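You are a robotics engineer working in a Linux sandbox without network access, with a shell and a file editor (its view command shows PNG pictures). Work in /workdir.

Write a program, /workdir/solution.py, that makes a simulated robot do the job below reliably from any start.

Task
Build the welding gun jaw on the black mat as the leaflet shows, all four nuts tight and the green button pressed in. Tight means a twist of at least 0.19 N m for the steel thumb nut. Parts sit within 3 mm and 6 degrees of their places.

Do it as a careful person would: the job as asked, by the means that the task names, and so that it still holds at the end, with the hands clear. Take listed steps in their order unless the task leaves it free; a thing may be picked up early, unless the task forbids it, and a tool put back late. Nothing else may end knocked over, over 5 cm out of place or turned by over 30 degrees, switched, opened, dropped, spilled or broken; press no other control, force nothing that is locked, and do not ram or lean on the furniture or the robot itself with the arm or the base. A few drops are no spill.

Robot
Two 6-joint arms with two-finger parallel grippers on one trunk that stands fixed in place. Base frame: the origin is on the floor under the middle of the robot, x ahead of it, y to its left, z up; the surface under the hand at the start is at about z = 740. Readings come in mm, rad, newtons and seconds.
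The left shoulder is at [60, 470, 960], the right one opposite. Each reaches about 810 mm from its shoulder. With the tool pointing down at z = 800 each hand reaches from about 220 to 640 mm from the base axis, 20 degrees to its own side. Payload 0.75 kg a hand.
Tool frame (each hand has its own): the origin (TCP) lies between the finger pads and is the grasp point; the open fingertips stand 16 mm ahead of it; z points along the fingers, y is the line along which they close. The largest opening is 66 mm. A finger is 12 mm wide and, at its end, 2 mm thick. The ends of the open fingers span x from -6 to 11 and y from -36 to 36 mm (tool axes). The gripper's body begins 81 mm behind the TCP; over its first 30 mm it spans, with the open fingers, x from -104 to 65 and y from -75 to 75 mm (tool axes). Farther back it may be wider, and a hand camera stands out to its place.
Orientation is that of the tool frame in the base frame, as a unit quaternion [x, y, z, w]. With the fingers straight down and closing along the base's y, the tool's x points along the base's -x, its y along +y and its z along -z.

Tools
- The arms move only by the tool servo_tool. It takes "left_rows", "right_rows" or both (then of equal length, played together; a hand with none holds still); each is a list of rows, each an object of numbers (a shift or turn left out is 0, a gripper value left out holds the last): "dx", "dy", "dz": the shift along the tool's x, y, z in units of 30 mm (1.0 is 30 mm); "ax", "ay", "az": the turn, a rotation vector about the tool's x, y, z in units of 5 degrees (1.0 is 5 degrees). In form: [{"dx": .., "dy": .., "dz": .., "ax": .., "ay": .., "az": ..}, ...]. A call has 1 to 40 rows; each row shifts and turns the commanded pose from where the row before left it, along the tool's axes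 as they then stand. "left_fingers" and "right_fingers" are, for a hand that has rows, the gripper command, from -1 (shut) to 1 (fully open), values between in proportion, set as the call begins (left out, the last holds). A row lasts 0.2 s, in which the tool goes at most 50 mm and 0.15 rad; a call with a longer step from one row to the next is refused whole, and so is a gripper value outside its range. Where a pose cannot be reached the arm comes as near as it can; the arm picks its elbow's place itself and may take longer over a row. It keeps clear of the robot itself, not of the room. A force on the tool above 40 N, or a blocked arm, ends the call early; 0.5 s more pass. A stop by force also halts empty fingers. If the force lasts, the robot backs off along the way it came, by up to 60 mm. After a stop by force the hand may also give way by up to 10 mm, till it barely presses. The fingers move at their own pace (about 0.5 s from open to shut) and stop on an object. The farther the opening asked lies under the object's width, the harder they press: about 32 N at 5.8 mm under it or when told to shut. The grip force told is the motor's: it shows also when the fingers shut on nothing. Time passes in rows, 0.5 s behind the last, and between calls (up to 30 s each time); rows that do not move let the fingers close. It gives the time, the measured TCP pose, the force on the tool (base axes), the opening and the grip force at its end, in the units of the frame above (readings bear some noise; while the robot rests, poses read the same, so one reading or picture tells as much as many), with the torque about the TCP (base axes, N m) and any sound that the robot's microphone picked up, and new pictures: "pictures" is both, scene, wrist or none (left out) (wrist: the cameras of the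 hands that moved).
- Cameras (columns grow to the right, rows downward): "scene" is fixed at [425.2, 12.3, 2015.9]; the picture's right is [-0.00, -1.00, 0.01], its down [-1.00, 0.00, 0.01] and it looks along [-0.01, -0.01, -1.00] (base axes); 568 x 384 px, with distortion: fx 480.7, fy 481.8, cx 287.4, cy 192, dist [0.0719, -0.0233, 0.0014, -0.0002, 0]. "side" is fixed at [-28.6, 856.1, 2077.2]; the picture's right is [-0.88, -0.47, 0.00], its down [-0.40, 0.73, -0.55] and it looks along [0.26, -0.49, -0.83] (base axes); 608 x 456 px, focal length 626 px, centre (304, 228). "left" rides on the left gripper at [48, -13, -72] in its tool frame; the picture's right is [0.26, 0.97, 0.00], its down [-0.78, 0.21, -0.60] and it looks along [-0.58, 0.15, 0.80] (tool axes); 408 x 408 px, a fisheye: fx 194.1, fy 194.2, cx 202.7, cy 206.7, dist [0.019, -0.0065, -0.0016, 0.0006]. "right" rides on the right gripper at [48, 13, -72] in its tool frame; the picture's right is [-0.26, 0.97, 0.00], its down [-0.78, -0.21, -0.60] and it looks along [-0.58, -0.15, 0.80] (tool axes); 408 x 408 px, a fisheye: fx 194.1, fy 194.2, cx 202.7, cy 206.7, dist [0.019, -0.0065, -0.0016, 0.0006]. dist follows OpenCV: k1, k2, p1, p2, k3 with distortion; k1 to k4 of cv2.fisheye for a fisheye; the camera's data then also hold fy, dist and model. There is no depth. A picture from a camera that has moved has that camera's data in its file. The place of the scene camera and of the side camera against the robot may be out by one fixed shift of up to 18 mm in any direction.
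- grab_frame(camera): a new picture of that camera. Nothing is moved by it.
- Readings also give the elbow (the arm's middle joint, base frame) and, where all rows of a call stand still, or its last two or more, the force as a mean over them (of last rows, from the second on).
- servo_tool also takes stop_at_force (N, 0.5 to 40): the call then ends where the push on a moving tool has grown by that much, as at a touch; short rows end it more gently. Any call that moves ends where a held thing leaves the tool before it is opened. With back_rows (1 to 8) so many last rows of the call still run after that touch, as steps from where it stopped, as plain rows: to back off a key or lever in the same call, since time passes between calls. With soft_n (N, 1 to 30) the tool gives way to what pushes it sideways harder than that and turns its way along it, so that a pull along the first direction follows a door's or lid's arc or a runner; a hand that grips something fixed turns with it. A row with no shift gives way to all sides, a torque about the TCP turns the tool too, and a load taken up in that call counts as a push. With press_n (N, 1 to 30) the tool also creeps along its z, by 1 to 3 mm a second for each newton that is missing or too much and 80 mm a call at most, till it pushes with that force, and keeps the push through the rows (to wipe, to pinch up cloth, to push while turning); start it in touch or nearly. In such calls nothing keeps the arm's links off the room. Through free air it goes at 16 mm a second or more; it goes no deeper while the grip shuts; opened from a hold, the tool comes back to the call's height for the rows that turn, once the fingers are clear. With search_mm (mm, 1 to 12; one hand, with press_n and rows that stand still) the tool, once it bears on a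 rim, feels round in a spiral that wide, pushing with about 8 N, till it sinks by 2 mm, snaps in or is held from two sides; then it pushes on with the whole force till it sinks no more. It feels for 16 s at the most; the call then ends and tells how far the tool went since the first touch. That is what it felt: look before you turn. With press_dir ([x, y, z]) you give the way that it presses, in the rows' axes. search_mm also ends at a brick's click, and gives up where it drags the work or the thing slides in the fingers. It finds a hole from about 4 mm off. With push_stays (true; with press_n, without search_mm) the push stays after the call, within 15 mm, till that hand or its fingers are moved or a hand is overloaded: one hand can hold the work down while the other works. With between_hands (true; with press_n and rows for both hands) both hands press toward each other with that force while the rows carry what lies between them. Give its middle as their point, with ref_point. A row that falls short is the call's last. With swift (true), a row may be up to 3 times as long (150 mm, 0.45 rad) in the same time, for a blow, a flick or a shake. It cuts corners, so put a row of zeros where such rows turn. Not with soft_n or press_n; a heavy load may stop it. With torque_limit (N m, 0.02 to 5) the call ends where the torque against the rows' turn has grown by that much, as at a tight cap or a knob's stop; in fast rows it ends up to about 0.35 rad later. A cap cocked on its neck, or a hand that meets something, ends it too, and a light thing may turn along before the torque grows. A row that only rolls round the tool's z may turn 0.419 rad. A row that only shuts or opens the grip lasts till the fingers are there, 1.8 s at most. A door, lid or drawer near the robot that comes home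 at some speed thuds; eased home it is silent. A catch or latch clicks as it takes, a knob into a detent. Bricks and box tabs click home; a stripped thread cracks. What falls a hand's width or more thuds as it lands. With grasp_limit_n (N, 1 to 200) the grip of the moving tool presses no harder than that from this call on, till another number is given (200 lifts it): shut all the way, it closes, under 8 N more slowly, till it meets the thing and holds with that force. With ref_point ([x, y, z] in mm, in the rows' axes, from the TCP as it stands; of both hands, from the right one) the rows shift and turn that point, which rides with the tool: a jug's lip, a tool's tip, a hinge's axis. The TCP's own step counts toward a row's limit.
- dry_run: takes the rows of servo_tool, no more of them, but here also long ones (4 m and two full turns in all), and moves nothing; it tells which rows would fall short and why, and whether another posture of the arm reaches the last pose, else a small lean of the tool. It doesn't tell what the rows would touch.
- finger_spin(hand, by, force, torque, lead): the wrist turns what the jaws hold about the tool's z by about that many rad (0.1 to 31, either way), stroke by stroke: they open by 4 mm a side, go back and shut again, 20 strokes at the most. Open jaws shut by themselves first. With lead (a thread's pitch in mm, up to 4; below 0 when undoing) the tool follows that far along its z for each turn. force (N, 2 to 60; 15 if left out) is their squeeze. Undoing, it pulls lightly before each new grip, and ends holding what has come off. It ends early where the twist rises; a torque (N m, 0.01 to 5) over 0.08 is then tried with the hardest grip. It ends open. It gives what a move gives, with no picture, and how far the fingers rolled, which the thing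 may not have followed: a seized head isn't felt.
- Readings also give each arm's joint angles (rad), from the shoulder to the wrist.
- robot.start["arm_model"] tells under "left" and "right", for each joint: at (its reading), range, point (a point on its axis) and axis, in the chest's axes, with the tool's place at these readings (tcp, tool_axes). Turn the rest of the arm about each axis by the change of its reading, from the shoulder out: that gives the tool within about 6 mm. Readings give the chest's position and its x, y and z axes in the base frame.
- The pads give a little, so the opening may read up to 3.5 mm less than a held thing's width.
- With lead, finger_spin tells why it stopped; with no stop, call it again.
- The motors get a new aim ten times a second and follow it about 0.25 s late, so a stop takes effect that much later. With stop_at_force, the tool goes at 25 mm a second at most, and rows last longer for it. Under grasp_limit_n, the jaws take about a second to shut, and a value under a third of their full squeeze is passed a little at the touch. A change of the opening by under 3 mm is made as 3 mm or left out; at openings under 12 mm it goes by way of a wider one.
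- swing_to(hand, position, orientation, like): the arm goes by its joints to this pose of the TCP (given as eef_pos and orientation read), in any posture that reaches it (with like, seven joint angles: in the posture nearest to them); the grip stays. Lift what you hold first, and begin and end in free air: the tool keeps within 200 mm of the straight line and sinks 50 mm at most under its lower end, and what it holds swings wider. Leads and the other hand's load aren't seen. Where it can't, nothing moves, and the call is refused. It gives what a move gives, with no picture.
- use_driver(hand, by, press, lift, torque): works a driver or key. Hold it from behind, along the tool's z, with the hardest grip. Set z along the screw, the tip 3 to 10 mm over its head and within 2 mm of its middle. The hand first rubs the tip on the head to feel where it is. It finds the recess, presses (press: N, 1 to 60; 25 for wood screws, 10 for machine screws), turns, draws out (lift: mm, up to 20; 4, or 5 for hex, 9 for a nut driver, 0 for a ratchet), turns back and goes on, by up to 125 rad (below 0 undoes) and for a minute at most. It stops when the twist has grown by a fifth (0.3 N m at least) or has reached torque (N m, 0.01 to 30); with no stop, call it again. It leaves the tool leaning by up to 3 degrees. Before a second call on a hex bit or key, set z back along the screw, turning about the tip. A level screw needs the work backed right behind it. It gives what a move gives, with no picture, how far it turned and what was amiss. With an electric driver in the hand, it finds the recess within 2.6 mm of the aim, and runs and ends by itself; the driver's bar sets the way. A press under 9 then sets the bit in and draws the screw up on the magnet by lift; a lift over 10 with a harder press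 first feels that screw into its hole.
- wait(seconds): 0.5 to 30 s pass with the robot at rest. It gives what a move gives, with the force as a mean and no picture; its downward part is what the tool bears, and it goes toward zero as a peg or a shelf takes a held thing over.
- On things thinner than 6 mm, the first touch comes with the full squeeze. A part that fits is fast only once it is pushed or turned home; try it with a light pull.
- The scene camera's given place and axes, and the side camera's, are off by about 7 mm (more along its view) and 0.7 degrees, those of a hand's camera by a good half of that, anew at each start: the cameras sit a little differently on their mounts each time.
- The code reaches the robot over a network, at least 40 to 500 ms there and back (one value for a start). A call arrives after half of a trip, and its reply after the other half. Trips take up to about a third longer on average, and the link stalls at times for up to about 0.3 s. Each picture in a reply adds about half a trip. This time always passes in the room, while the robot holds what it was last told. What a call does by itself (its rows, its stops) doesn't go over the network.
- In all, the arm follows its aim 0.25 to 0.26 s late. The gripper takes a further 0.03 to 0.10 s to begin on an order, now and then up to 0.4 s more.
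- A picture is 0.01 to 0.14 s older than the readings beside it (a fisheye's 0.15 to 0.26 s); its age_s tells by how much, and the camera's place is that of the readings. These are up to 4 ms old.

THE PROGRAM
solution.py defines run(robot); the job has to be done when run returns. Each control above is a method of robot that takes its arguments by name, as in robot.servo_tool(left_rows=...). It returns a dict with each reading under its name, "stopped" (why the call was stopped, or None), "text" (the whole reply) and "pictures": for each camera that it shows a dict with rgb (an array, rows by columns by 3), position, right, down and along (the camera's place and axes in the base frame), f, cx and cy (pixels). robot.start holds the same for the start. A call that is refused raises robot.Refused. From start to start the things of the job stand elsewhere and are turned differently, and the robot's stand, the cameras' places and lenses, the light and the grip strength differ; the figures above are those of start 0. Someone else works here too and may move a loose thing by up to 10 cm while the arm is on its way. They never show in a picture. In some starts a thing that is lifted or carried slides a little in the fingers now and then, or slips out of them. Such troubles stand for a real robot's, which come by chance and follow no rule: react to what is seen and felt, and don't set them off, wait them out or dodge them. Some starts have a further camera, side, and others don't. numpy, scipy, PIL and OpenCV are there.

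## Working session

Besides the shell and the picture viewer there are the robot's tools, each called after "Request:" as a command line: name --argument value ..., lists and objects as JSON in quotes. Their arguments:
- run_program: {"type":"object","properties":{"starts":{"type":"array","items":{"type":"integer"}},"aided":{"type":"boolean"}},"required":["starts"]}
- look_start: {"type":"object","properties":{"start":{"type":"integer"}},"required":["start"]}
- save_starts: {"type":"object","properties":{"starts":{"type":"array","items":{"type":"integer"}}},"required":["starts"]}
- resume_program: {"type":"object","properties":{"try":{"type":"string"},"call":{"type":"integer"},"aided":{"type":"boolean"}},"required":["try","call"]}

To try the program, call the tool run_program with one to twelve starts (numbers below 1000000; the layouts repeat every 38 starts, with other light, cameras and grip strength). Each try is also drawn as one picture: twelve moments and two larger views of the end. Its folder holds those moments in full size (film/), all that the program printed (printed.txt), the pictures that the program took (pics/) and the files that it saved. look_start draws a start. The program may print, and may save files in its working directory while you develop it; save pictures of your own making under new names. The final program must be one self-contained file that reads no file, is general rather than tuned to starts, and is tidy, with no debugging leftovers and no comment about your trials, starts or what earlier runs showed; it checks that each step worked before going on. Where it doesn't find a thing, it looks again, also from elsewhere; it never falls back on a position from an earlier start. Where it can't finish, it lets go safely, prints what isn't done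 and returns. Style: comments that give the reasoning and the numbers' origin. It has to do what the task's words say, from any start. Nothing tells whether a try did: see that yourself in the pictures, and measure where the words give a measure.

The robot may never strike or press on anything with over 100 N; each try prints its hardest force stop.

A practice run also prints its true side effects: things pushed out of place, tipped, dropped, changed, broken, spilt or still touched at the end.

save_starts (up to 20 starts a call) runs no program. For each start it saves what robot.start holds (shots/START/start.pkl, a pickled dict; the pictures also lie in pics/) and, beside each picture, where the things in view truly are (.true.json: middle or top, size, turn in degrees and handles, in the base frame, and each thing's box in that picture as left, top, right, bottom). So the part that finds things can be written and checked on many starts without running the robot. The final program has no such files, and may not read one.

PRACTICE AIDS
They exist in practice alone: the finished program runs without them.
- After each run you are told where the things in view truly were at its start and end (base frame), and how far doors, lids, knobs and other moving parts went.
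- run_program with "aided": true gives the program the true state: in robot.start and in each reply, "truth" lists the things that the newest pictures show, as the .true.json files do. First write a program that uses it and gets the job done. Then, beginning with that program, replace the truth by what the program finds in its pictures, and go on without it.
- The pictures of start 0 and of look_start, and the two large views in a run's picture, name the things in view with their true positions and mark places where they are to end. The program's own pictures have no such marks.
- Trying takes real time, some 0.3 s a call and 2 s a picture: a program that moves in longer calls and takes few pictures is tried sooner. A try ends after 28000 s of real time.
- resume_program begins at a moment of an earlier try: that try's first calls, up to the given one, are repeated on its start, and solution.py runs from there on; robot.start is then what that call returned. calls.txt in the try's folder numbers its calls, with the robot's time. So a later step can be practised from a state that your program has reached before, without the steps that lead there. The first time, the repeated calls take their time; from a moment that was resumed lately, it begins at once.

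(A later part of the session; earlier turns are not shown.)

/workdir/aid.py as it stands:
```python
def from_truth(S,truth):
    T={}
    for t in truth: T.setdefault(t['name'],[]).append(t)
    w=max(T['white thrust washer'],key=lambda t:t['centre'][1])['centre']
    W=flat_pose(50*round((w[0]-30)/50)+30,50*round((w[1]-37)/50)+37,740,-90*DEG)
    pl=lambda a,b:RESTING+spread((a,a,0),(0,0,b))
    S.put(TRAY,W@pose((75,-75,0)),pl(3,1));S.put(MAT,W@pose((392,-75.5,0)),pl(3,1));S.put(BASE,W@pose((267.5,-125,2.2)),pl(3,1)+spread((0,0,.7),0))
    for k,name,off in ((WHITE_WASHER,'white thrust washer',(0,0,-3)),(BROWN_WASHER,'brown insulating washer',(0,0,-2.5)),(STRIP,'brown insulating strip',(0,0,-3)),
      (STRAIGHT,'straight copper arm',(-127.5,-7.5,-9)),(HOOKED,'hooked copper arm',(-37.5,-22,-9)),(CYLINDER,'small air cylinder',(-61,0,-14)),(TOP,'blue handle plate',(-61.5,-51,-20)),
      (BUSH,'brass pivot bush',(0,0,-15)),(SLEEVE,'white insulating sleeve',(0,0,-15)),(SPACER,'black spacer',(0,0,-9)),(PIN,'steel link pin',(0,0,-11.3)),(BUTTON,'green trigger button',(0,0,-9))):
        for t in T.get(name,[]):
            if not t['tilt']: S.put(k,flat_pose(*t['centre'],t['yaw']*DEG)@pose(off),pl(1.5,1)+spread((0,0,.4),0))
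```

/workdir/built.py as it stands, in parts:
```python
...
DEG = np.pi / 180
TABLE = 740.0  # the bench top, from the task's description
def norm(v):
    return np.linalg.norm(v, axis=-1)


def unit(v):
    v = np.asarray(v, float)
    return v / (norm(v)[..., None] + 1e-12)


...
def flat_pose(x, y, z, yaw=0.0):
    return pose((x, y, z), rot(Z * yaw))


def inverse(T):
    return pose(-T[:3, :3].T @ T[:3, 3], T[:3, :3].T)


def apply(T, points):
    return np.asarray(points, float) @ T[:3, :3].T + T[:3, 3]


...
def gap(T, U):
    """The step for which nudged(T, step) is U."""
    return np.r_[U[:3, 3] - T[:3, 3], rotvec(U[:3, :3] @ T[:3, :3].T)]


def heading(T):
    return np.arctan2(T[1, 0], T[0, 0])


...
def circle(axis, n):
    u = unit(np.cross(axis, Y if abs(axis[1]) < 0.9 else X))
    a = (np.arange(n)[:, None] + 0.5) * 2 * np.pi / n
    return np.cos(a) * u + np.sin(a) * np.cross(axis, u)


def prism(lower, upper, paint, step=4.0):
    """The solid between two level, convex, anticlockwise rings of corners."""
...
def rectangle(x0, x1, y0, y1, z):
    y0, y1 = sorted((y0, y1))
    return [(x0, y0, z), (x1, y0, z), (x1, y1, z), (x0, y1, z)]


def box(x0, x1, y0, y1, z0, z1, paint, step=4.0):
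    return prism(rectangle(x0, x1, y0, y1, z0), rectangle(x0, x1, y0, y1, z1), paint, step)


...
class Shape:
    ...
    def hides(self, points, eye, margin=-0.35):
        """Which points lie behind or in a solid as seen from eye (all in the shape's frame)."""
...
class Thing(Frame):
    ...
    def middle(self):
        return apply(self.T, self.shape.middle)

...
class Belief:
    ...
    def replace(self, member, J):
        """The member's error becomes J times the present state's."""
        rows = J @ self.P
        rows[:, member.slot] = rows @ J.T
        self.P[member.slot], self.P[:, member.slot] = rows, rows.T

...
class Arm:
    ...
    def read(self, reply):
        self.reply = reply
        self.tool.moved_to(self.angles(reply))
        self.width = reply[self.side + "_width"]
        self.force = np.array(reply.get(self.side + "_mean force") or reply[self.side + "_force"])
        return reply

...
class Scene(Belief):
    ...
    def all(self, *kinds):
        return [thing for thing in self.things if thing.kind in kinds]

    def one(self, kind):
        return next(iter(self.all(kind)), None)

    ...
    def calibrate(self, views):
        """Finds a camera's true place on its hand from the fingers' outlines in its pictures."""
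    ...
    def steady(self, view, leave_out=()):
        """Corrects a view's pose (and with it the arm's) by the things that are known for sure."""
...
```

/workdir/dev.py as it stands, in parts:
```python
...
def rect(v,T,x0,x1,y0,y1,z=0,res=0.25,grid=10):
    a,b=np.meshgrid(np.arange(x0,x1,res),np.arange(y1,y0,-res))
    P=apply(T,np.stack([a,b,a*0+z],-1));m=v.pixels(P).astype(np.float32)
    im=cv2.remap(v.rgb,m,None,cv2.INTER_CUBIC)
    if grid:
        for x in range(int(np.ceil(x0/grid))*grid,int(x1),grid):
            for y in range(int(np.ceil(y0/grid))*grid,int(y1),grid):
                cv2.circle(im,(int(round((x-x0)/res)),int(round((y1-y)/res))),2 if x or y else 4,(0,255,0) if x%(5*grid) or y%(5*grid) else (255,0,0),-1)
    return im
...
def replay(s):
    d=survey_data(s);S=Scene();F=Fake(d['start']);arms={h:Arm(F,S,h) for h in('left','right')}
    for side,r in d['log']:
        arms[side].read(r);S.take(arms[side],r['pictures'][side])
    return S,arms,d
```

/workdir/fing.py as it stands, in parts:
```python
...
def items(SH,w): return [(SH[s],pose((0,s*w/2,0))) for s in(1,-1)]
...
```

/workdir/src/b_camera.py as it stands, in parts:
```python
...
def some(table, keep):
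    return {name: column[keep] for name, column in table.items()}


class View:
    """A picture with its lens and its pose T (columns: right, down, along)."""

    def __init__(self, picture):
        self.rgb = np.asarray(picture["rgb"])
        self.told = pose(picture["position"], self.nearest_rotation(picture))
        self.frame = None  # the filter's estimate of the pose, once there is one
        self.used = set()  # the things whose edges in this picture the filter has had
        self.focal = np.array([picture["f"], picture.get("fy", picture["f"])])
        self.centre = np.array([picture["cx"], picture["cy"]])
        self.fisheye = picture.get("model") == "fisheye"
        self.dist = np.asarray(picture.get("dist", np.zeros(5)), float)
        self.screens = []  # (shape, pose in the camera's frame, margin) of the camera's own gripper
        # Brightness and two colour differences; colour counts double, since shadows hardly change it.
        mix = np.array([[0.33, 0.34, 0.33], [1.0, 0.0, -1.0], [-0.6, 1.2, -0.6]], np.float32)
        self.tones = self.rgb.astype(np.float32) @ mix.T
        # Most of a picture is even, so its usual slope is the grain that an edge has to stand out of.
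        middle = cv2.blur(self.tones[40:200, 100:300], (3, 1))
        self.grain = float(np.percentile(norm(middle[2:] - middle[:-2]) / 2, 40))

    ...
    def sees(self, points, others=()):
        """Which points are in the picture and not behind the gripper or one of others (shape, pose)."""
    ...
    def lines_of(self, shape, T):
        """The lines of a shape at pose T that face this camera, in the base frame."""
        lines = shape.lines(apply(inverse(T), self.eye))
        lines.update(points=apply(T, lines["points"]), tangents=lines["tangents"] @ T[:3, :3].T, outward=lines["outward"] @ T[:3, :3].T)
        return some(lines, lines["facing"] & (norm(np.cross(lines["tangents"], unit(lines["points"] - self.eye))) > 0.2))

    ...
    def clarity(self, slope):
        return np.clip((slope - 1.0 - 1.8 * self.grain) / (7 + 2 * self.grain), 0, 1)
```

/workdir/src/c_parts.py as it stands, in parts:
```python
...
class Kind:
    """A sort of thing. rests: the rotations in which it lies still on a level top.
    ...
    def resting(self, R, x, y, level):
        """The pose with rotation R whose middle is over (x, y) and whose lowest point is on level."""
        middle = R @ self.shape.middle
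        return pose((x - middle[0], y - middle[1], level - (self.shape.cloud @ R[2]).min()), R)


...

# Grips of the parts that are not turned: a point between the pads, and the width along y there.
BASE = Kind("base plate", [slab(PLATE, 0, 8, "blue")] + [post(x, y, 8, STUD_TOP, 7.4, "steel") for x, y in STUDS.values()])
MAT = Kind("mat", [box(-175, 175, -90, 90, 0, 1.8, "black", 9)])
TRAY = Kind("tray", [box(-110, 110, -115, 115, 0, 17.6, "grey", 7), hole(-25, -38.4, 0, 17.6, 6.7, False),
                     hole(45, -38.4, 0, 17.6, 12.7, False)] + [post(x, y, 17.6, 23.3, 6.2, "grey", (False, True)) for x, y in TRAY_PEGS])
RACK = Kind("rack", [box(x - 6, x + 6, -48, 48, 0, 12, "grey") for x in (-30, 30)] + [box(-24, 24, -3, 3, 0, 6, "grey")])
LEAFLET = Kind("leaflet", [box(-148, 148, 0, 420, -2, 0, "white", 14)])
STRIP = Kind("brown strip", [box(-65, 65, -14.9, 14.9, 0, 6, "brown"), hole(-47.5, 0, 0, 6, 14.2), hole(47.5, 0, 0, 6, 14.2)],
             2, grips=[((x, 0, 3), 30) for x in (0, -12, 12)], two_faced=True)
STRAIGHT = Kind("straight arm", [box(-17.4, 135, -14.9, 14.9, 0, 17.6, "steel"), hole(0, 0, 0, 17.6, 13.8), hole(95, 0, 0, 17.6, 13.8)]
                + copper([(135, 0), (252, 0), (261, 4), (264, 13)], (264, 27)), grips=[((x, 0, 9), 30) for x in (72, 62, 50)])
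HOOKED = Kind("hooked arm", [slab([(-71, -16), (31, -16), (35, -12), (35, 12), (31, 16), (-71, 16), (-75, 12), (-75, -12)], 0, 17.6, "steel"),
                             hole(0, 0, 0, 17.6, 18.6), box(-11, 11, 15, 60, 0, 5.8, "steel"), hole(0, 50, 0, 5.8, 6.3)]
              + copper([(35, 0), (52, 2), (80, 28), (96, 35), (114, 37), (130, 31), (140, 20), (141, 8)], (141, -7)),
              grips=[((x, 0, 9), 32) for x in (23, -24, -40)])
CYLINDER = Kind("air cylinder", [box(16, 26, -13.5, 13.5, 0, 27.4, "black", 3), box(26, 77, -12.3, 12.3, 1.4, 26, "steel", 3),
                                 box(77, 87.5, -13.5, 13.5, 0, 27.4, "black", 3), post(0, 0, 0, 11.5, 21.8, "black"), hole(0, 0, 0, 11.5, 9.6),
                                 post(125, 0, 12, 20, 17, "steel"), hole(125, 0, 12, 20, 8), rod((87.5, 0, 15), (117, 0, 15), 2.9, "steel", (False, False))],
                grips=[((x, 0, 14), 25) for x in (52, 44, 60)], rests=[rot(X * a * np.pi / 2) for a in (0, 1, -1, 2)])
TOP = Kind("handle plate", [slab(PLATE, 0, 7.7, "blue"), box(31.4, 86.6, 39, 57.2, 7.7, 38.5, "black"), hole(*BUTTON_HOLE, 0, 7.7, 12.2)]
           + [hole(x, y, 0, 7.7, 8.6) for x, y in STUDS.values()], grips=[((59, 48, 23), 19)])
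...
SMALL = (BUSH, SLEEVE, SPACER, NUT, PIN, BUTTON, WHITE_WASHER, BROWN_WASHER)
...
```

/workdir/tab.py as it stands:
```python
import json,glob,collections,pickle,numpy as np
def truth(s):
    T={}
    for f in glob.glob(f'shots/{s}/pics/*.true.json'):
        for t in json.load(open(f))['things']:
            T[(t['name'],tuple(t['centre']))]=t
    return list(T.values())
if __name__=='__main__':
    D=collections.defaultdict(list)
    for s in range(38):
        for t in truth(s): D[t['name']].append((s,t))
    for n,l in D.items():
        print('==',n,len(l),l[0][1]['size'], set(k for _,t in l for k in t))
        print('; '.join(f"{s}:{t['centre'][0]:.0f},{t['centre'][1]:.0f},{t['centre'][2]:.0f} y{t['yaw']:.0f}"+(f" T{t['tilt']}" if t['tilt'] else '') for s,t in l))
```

View /workdir/v/a.png

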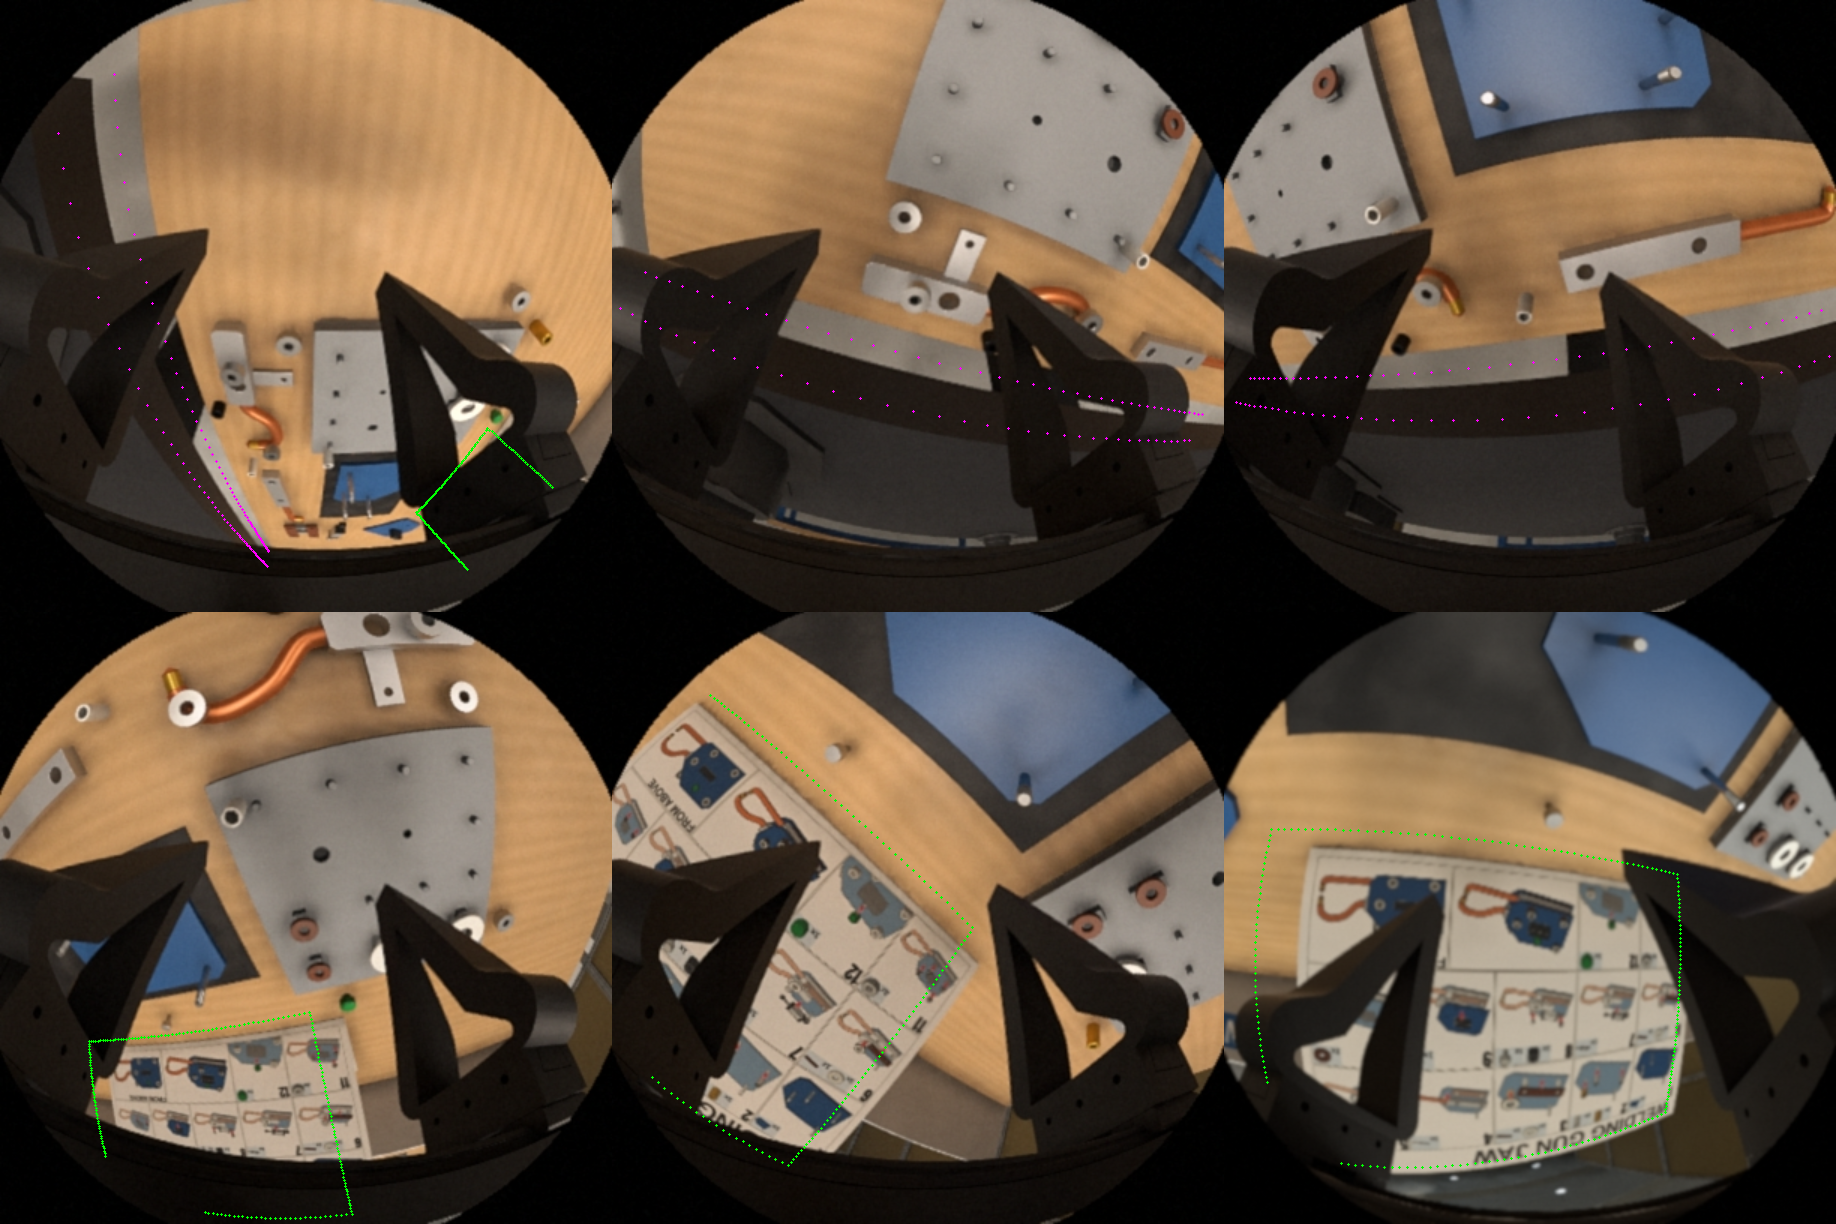

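```bash
cd /workdir; python3 - <<'E'
import re
p='src/c_parts.py';s=open(p).read()
s=s.replace('''LEAFLET = Kind("leaflet", [box(-148, 148, 0, 420, -2, 0, "white", 14)])
''','''LEAFLET = Kind("leaflet", [sheet_on_stand(420, 297, 30 * DEG)])
''')
s=s.replace('''# Grips of the parts that are not turned''','''def sheet_on_stand(width, height, lean):
    """A sheet that leans back from its lower edge; only its own four edges count as lines."""
    depth = height * np.sin(lean)
    wedge = prism(rectangle(-width / 2, width / 2, 0, depth + 30, 0),
                  rectangle(-width / 2, width / 2, depth, depth + 2, height * np.cos(lean)), "paper", 12)
    wedge.creases = wedge.creases[wedge.creases[:, :3] @ wedge.planes[0, :3] > -0.1]
    return wedge


# Grips of the parts that are not turned''')
s+='''PLATFORM = Shape(box(-300, 182, -610, 610, 770, 835, "black", 60))  # the robot's own, in the base frame

# How each paint looks beside the bench's wood: log(red / green), log(blue / green) and log brightness,
# less the wood's. Given are a face that looks up, a wall in the shade, and the scatter about them.
PAINTS = dict(
    wood=((0, 0, 0.08), (0.03, -0.04, -0.45), (0.04, 0.06, 0.15)),
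    black=((-0.18, 0.29, -0.75), (0, 0.05, -1.9), (0.08, 0.14, 0.22)),
    blue=((-0.45, 0.6, -0.2), (-0.65, 0.72, -1.5), (0.13, 0.1, 0.25)),
    brass=((0, -0.42, 0), (0.18, -0.85, -0.9), (0.1, 0.17, 0.3)),
    brown=((0.15, 0.13, -0.38), (0.2, 0.03, -1.1), (0.07, 0.08, 0.2)),
    copper=((0.29, -0.16, -0.1), (0.37, -0.24, -0.7), (0.09, 0.11, 0.3)),
    green=((-0.97, -0.29, -0.5), (-0.66, -0.46, -1.3), (0.25, 0.18, 0.3)),
    grey=((-0.22, 0.32, 0.08), (-0.12, 0.23, -0.9), (0.04, 0.06, 0.15)),
    steel=((-0.21, 0.3, 0.42), (-0.03, 0.08, -0.55), (0.06, 0.09, 0.25)),
    white=((-0.2, 0.28, 0.4), (-0.1, 0.19, -0.35), (0.05, 0.07, 0.2)),
    paper=((-0.12, 0.17, 0.1), (-0.3, 0.35, -0.7), (0.08, 0.09, 0.25)))
'''
open(p,'w').write(s)

p='src/b_camera.py';s=open(p).read()
s=s.replace('''class View:
''','''def log_colours(rgb):
    logs = np.log(rgb.astype(np.float32) + 8)
    return logs @ np.array([[1, -1, 0], [0, -1, 1], [1 / 3] * 3], np.float32).T


def edge_field(tones, clarity):
    """Clarity times (cos, sin) of twice the edge's direction at each pixel, thinned to the edge's middle."""
    gx, gy = (cv2.Sobel(tones, cv2.CV_32F, dx, 1 - dx, ksize=3) / 8 for dx in (1, 0))
    xx, yy, xy = (gx * gx).sum(-1), (gy * gy).sum(-1), (gx * gy).sum(-1)
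    power = xx + yy + 1e-6
    weight = clarity(np.sqrt(power)) / cv2.dilate(power, np.ones((3, 3)))
    return np.stack([(xx - yy) * weight, 2 * xy * weight], -1).astype(np.float32)


def doubled(directions):
    x, y = np.moveaxis(directions, -1, 0)
    return np.stack([x * x - y * y, 2 * x * y], -1)


class View:
''')
open(p,'w').write(s)
E
cat > src/g_finder.py <<'E'


# ----------------------------------------------------------------------------------------------
# Finding things whose places are not known
# ----------------------------------------------------------------------------------------------
def wood_colour(views):
    """The bench is most of what a hand's camera sees below it, and the only large thing of its hue."""
    colours = np.vstack([log_colours(view.rgb[20:200:4, 60:350:4]).reshape(-1, 3) for view in views])
    return np.median(colours[(abs(colours[:, :2] - (0.26, -0.37)) < (0.18, 0.23)).all(1) & (colours[:, 2] > 4.2)], 0)


def tints(rgb, wood):
    """Colours as PAINTS has them; the wood's own saturation (0.58 there) tells the camera's."""
    saturation = (wood[0] - wood[1]) / 0.58
    return (log_colours(rgb) - wood.astype(np.float32)) / np.array([saturation, saturation, 1], np.float32)


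def likeness(tint, paint, shade=1.0):
    """0 to 1: how well colours suit a paint, from full light to this much of the way to shade."""
    lit, shaded, scatter = np.array(PAINTS[paint], np.float32)
    off, way = (tint - lit) / scatter, (shaded - lit) / scatter * np.float32(shade)
    off -= np.clip(off @ way / (way @ way), 0, 1)[..., None] * way
    return 1 / (1 + (np.einsum("...i,...i", off, off) / 6) ** 2)


class Sheet:
    """A picture as it falls on the bench's plane, where every solid's image is convex."""
    CELL, HALF = 2.0, 165

    def __init__(self, view):
        self.view, self.eye = view, view.eye.copy()
        steps = np.arange(-self.HALF, self.HALF) * self.CELL
        points = np.stack(np.broadcast_arrays(self.eye[0] + steps[:, None], self.eye[1] + steps, TABLE), -1)
        pixels = view.pixels(points).astype(np.float32)
        self.rgb = cv2.remap(cv2.GaussianBlur(view.rgb, (3, 3), 0.6), pixels, None, cv2.INTER_LINEAR)
        free = view.sees(points[::3, ::3].reshape(-1, 3)).reshape(len(steps) // 3, -1).astype(np.uint8)
        free = cv2.erode(cv2.resize(free, self.rgb.shape[:2], interpolation=cv2.INTER_NEAREST), np.ones((7, 7)))
        # Slanting views are coarse and see less behind things.
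        self.weight = (free * np.clip(1.15 - (np.hypot(steps[:, None], steps) / steps[-1]) ** 2 * 1.15, 0, 1)).astype(np.float32)
        self.odd = None

    def channel(self, name):
        if name == "edges":
            return edge_field(self.rgb.astype(np.float32) @ View.MIX.T, lambda slope: self.view.clarity(0.7 * slope))
        return self.odd if name == "odd" else likeness(tints(self.rgb, self.view.arm.wood), name)

    def cells(self, points):
        """Where points show, as (column, row)."""
        stretch = (self.eye[2] - TABLE) / np.maximum(self.eye[2] - points[:, 2:], 20)
        return np.rint((points[:, 1::-1] - self.eye[1::-1]) * stretch / self.CELL + self.HALF).astype(np.int32)

    def mark_odd(self, things, bench):
        """Marks the colours and edges that the known things don't account for."""
        size = self.weight.shape
        covers, lined, unknown = {}, np.zeros(size, np.uint8), np.ones(size, np.uint8)
        cv2.fillConvexPoly(unknown, self.cells(bench), 0)
        for thing in things:
            if norm((thing.middle - self.eye)[:2]) > self.HALF * self.CELL + thing.shape.radius:
                continue
            for piece in thing.shape.pieces:
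                outline = cv2.convexHull(self.cells(apply(thing.T, np.vstack([piece.skin[:, :3], piece.creases[:, :3]]))))
                plain = piece.paint in PAINTS and thing.kind not in (LEAFLET, CYLINDER, *SMALL)
                cv2.fillConvexPoly(covers.setdefault(piece.paint, np.zeros(size, np.uint8)) if plain else unknown, outline, 1)
                if len(piece.limbs):  # round metal has highlights and mirror images all over
                    cv2.fillConvexPoly(lined, outline, 1)
            for column, row in self.cells(self.view.lines_of(thing.shape, thing.T)["points"]):
                cv2.circle(lined, (int(column), int(row)), 2 if thing.kind in (MAT, TRAY) else 1, 1, -1)
        tint, near = tints(self.rgb, self.view.arm.wood), np.ones((3, 3))
        known = likeness(tint, "wood") * (1 - cv2.erode(np.max([np.zeros(size, np.uint8), *covers.values()], 0), near, iterations=2))
        for paint, cover in covers.items():
            known = np.maximum(known, likeness(tint, paint, 0.4 if paint == "black" else 1) * cv2.dilate(cover, near))
        edges = cv2.dilate(norm(self.channel("edges")), np.ones((2, 2)))
        lined, unknown = cv2.dilate(lined, near), cv2.dilate(unknown, near)
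        self.odd = (np.maximum((1 - known) * (1 - 0.7 * lined), edges * (1 - lined)) * (1 - unknown)).astype(np.float32)
        self.blind = unknown


class Relief:
    """What several pictures show at each place of the bench and each height above it."""
    CORNER, SIZE = np.array([150.0, -660]), (345, 700)  # all that the hands can reach

    def __init__(self, views):
        self.sheets = [Sheet(view) for view in views]
        self.layers = {}

    def gather(self, images, level):
        total = np.zeros(self.SIZE + images[0].shape[2:], np.float32)
        for sheet, image in zip(self.sheets, images):
            shrink = 1 - level / (sheet.eye[2] - TABLE)
            row, column = (sheet.eye[:2] - self.CORNER) / Sheet.CELL - Sheet.HALF * shrink
            total += cv2.warpAffine(image, np.array([[shrink, 0, column], [0, shrink, row]]), self.SIZE[::-1])
        return total

    def layer(self, name, level, doubt=0.3):
        """A channel's mean over the pictures that see a place, with a prior of this weight for 'nothing there'."""
        if (name, level) not in self.layers:
            if name == "seen":
                self.layers[name, level] = self.gather([sheet.weight for sheet in self.sheets], level)
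            else:
                images = [(sheet.channel(name).T * sheet.weight.T).T for sheet in self.sheets]
                self.layers[name, level] = (self.gather(images, level).T / (self.layer("seen", level).T + doubt)).T
        return self.layers[name, level]

    def places(self, cells):
        return self.CORNER + np.asarray(cells) * Sheet.CELL

    def bench(self):
        """The corners of the bench top as far as it shows."""
        wood = cv2.morphologyEx((self.layer("wood", 0) > 0.45).astype(np.uint8), cv2.MORPH_OPEN, np.ones((7, 7)))
        corners = self.places(cv2.convexHull(np.argwhere(wood).astype(np.int32))[:, 0])
        return np.c_[corners, np.full(len(corners), TABLE)]

    def search(self, kind, R, level, random, beside=None):
        """Likely poses (score, T) of a large thing that rests with rotation R on this level."""
        T = kind.resting(R, 0, 0, level)
        skin, paints = apply(T, kind.shape.skin[:, :3]), kind.shape.paint
        eye = apply(inverse(T), Z * 1e4)
        up = (kind.shape.skin[:, 3:] @ R[2] > 0.45) & (skin[:, 2] < 45) & ~kind.shape.hides(kind.shape.skin[:, :3], eye)
        lines = kind.shape.lines(eye)
        lines = some(lines, lines["facing"] & ~kind.shape.hides(lines["points"], eye) & (abs(lines["tangents"] @ R[2]) < 0.5))
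        points, across = apply(T, lines["points"]), unit(np.cross(lines["tangents"] @ R.T, Z))
        lines = some(dict(points=points, across=across, outward=unit(lines["outward"] @ R.T * (1, 1, 0))), points[:, 2] < 45)
        # Probes: (layer, points, directions of edges or None, weight). The layers are made at one height each.
        height = lambda points: int(4 * round(np.median(points[:, 2]) / 4))
        pick = random.permutation(len(lines["points"]))[:70]
        probes = [("edges", lines["points"][pick], lines["across"][pick], 1.2)]
        for paint in set(paints[up]):
            probes.append((paint, random.permutation(skin[up & (paints == paint)])[:30], None, (paints[up] == paint).mean() ** 0.5))
        main, anchors = max(probes[1:], key=lambda probe: probe[3])[:2]
        ring = lines["points"][pick] + 7 * lines["outward"][pick]
        ring = ring[~kind.shape.hides(apply(inverse(T), ring * (1, 1, 0)), eye, 3)]
        probes.append((beside, ring, None, 0.7) if beside else (main, ring, None, -0.7))
        layers = [self.layer(name, height(points)) for name, points, _, _ in probes]

        def score(poses, blur):
            total, (c, s) = 0, np.array([np.cos(poses[:, 2:]), np.sin(poses[:, 2:])], np.float32)
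            for layer, (_, points, across, weight) in zip(layers, probes):
                x, y = points[:, :2].T.astype(np.float32) / Sheet.CELL
                origin = ((poses[:, :2] - self.CORNER) / Sheet.CELL).astype(np.float32)
                values = cv2.remap(cv2.GaussianBlur(layer, (0, 0), blur), origin[:, 1:] + s * x + c * y, origin[:, :1] + c * x - s * y, cv2.INTER_LINEAR)
                if across is not None:  # the sheets' columns run along y, their rows along x
                    values = blur * (values * doubled(np.stack([s * across[:, 0] + c * across[:, 1], c * across[:, 0] - s * across[:, 1]], -1))).sum(-1)
                total = total + weight * values.mean(1)
            return total / sum(max(probe[3], 0) for probe in probes)

        # Draw poses that lay a point of the main paint on a place of that paint, then breed the best.
        cells = np.argwhere(cv2.blur(self.layer(main, height(anchors)), (3, 3)) > 0.45)
        if not len(cells):
            return []
        yaws, anchors = random.uniform(-np.pi, np.pi, 30000), random.choice(anchors, 30000)
        turned_anchors = np.exp(1j * yaws) * (anchors[:, 0] + 1j * anchors[:, 1])
        poses = np.c_[self.places(random.choice(cells, 30000)) - np.c_[turned_anchors.real, turned_anchors.imag], yaws]
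        for blur, keep, jitter in ((2.5, 400, 7), (2, 300, 4), (1.5, 200, 2.5), (1, 100, 1.2), (1, 60, 0)):
            scores = score(poses, blur)
            order = np.argsort(-scores)
            # One survivor for each neighbourhood of poses, so that the second best place stays in the race.
            _, first = np.unique(np.floor(poses[order] / (12, 12, 0.25)), axis=0, return_index=True)
            best = order[np.sort(first)[:keep]]
            noise = random.normal(size=(25, len(best), 3)) * jitter * (1, 1, 1.5 / kind.shape.radius)
            noise[0] = 0
            found, poses = poses[best], (poses[best] + noise).reshape(-1, 3)
        distinct = []
        for merit, (x, y, yaw) in zip(scores[best], found):
            U = flat_pose(x, y, TABLE, yaw) @ T
            if all(norm(gap(U, other) * [1, 1, 1, 50, 50, 50]) > 20 for _, other in distinct):
                distinct.append((merit, U))
        return distinct[:6]
E
python3 - <<'E'
p='/workdir/src/b_camera.py';s=open(p).read()
s=s.replace('''        # Brightness and two colour differences; colour counts double, since shadows hardly change it.
        mix = np.array([[0.33, 0.34, 0.33], [1.0, 0.0, -1.0], [-0.6, 1.2, -0.6]], np.float32)
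        self.tones = self.rgb.astype(np.float32) @ mix.T
''','''        self.tones = self.rgb.astype(np.float32) @ self.MIX.T
''').replace('''(columns: right, down, along)."""
''','''(columns: right, down, along)."""
    # Brightness and two colour differences; colour counts double, since shadows hardly change it.
    MIX = np.array([[0.33, 0.34, 0.33], [1.0, 0.0, -1.0], [-0.6, 1.2, -0.6]], np.float32)
''')
open(p,'w').write(s)
E
cat > t16.py <<'E'
from dev import *
import tab
exec(open('aid.py').read())
s=int(sys.argv[1])
S,arms,d=replay(s)
for a in arms.values():
    vs=[v for v in S.views if v.arm is a];a.wood=wood_colour(vs);S.calibrate(vs[:2])
t=time.time()
for k,v in enumerate(S.views):
    r=Relief([v]).search(BASE,np.eye(3),2,S.random,'black')
    if r and r[0][0]>.3: print(k,[(round(m,2),*T[:2,3].round().tolist(),round(heading(T)/DEG)) for m,T in r[:2]])
print(time.time()-t)
from_truth(S,tab.truth(s))
for k in (3,4,2,13,14,12,6,7,5,1,8,11,17,23,16,22,18,21,15,19,20): S.steady(S.views[k])
t=time.time();R=Relief(S.views);print('relief',time.time()-t)
for k,l in((BASE,2),(MAT,0),(TRAY,0),(LEAFLET,0),(STRAIGHT,0),(HOOKED,0),(TOP,0),(CYLINDER,0),(STRIP,12),(RACK,0)):
    t=time.time();r=R.search(k,np.eye(3),l,S.random,'black' if k is BASE else None)
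    print(k.name,round(time.time()-t,1),[(round(float(m),2),*T[:2,3].round().tolist(),round(heading(T)/DEG)) for m,T in r[:4]],[(*o.T[:2,3].round().tolist(),round(heading(o.T)/DEG)) for o in S.all(k)])
E
python3 t16.py 1 2>&1 | sed 's/np.float32//g'
```

```text
4 [(np.float64(0.4), 397.0, 57.0, -88), (np.float64(0.36), 504.0, -63.0, 93)]
13 [(np.float64(0.32), 406.0, 57.0, -88), (np.float64(0.31), 403.0, 86.0, -87)]
17 [(np.float64(0.4), 416.0, 67.0, -93), (np.float64(0.4), 511.0, -63.0, 86)]
20 [(np.float64(0.42), 526.0, -373.0, -56), (np.float64(0.34), 680.0, -415.0, 125)]
3.910108804702759
relief 0.2645277976989746
base plate 0.6 [(0.7, 406.0, 69.0, -90), (0.62, 509.0, -53.0, 90), (0.54, 406.0, 38.0, -91), (0.53, 508.0, -26.0, 89)] [(405.0, 68.0, -90)]
mat 0.5 [(0.55, 456.0, -55.0, 90), (0.5, 456.0, -55.0, -90), (0.39, 456.0, -33.0, 90), (0.38, 455.0, -12.0, 90)] [(455.0, -55.0, -90)]
tray 0.5 [(0.54, 455.0, 262.0, -90), (0.5, 455.0, 263.0, 90), (0.41, 450.0, 259.0, 0), (0.39, 450.0, 267.0, -180)] [(455.0, 263.0, -90)]
leaflet 0.3 [(0.54, 448.0, 652.0, 0), (0.53, 421.0, 652.0, 0), (0.53, 478.0, 652.0, 0), (0.53, 505.0, 652.0, 0)] []
straight arm 0.5 [(0.49, 272.0, 39.0, -84), (0.36, 274.0, 16.0, -84), (0.35, 270.0, 66.0, -84), (0.34, 328.0, -368.0, 100)] [(273.0, 38.0, -85)]
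hooked arm 0.4 [(0.34, 255.0, 296.0, -89), (0.31, 275.0, -58.0, -92), (0.29, 275.0, -83.0, -93), (0.28, 278.0, 292.0, -99)] [(257.0, 296.0, -90)]
handle plate 0.3 [(0.54, 526.0, -378.0, -53), (0.46, 406.0, 70.0, -90), (0.39, 679.0, -410.0, 128), (0.39, 508.0, -52.0, 90)] [(526.0, -378.0, -52)]
air cylinder 0.7 [(0.3, 429.0, -292.0, -103), (0.25, 182.0, 725.0, 3), (0.25, 159.0, 725.0, 4), (0.25, 226.0, 725.0, 4)] [(430.0, -292.0, -103)]
brown strip 0.3 [(0.42, 293.0, -341.0, -86), (0.41, 352.0, -336.0, 94), (0.41, 293.0, -341.0, 94), (0.4, 351.0, -337.0, -86)] [(294.0, -341.0, -86), (352.0, -337.0, -86)]
rack 0.4 [(0.29, 536.0, 289.0, 1), (0.28, 536.0, 321.0, 0), (0.27, 537.0, 229.0, 1), (0.26, 377.0, 202.0, -179)] []
```

```bash
cd /workdir; cat > t17.py <<'E'
from dev import *
import tab
exec(open('aid.py').read())
fmt=lambda r:' '.join(f'{m:.2f}({T[0,3]:.0f},{T[1,3]:.0f},{heading(T)/DEG:.0f})' for m,T in r)
for s in range(12):
    S,arms,d=replay(s)
    for a in arms.values():
        vs=[v for v in S.views if v.arm is a];a.wood=wood_colour(vs);S.calibrate(vs[:2])
    from_truth(S,tab.truth(s));R=Relief(S.views)
    print(s,fmt([(0,S.one(BASE).T)]),'|',fmt(R.search(BASE,np.eye(3),2,S.random,'black')[:3]),'|',fmt(R.search(MAT,np.eye(3),0,S.random,'wood')[:1]))
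E
python3 t17.py
```

```text
0 0.00(505,70,-90) | 0.56(501,69,-89) 0.53(603,-54,89) 0.47(611,-37,102) | 0.47(549,-54,90)
1 0.00(405,70,-90) | 0.53(410,60,-90) 0.52(504,-64,85) 0.48(518,-55,100) | 0.49(456,-67,90)
2 0.00(405,70,-90) | 0.58(407,68,-91) 0.54(508,-57,89) 0.48(512,-38,101) | 0.53(457,-59,89)
3 0.00(405,170,-90) | 0.57(402,159,-89) 0.54(506,38,91) 0.49(418,166,-100) | 0.52(455,36,91)
4 0.00(505,70,-90) | 0.44(509,76,-94) 0.41(604,-51,87) 0.35(607,-32,108) | 0.47(551,-52,87)
5 0.00(455,120,-90) | 0.54(397,128,-85) 0.52(509,13,94) 0.47(400,106,-87) | 0.48(457,2,91)
6 0.00(455,170,-90) | 0.34(457,167,-92) 0.33(639,-341,101) 0.33(554,40,86) | 0.45(505,43,90)
7 0.00(505,170,-90) | 0.56(504,170,-90) 0.52(604,46,89) 0.47(599,178,179) | 0.50(551,41,90)
8 0.00(405,120,-90) | 0.59(412,112,-90) 0.54(513,-11,90) 0.47(412,134,-90) | 0.52(459,-17,88)
9 0.00(505,70,-90) | 0.54(507,78,-91) 0.52(609,-44,90) 0.45(609,-25,102) | 0.51(557,-50,90)
10 0.00(405,70,-90) | 0.58(408,75,-89) 0.52(513,-45,92) 0.47(386,71,-85) | 0.50(454,-51,88)
11 0.00(505,170,-90) | 0.61(506,164,-89) 0.55(608,42,89) 0.49(518,179,-100) | 0.54(556,38,90)
```

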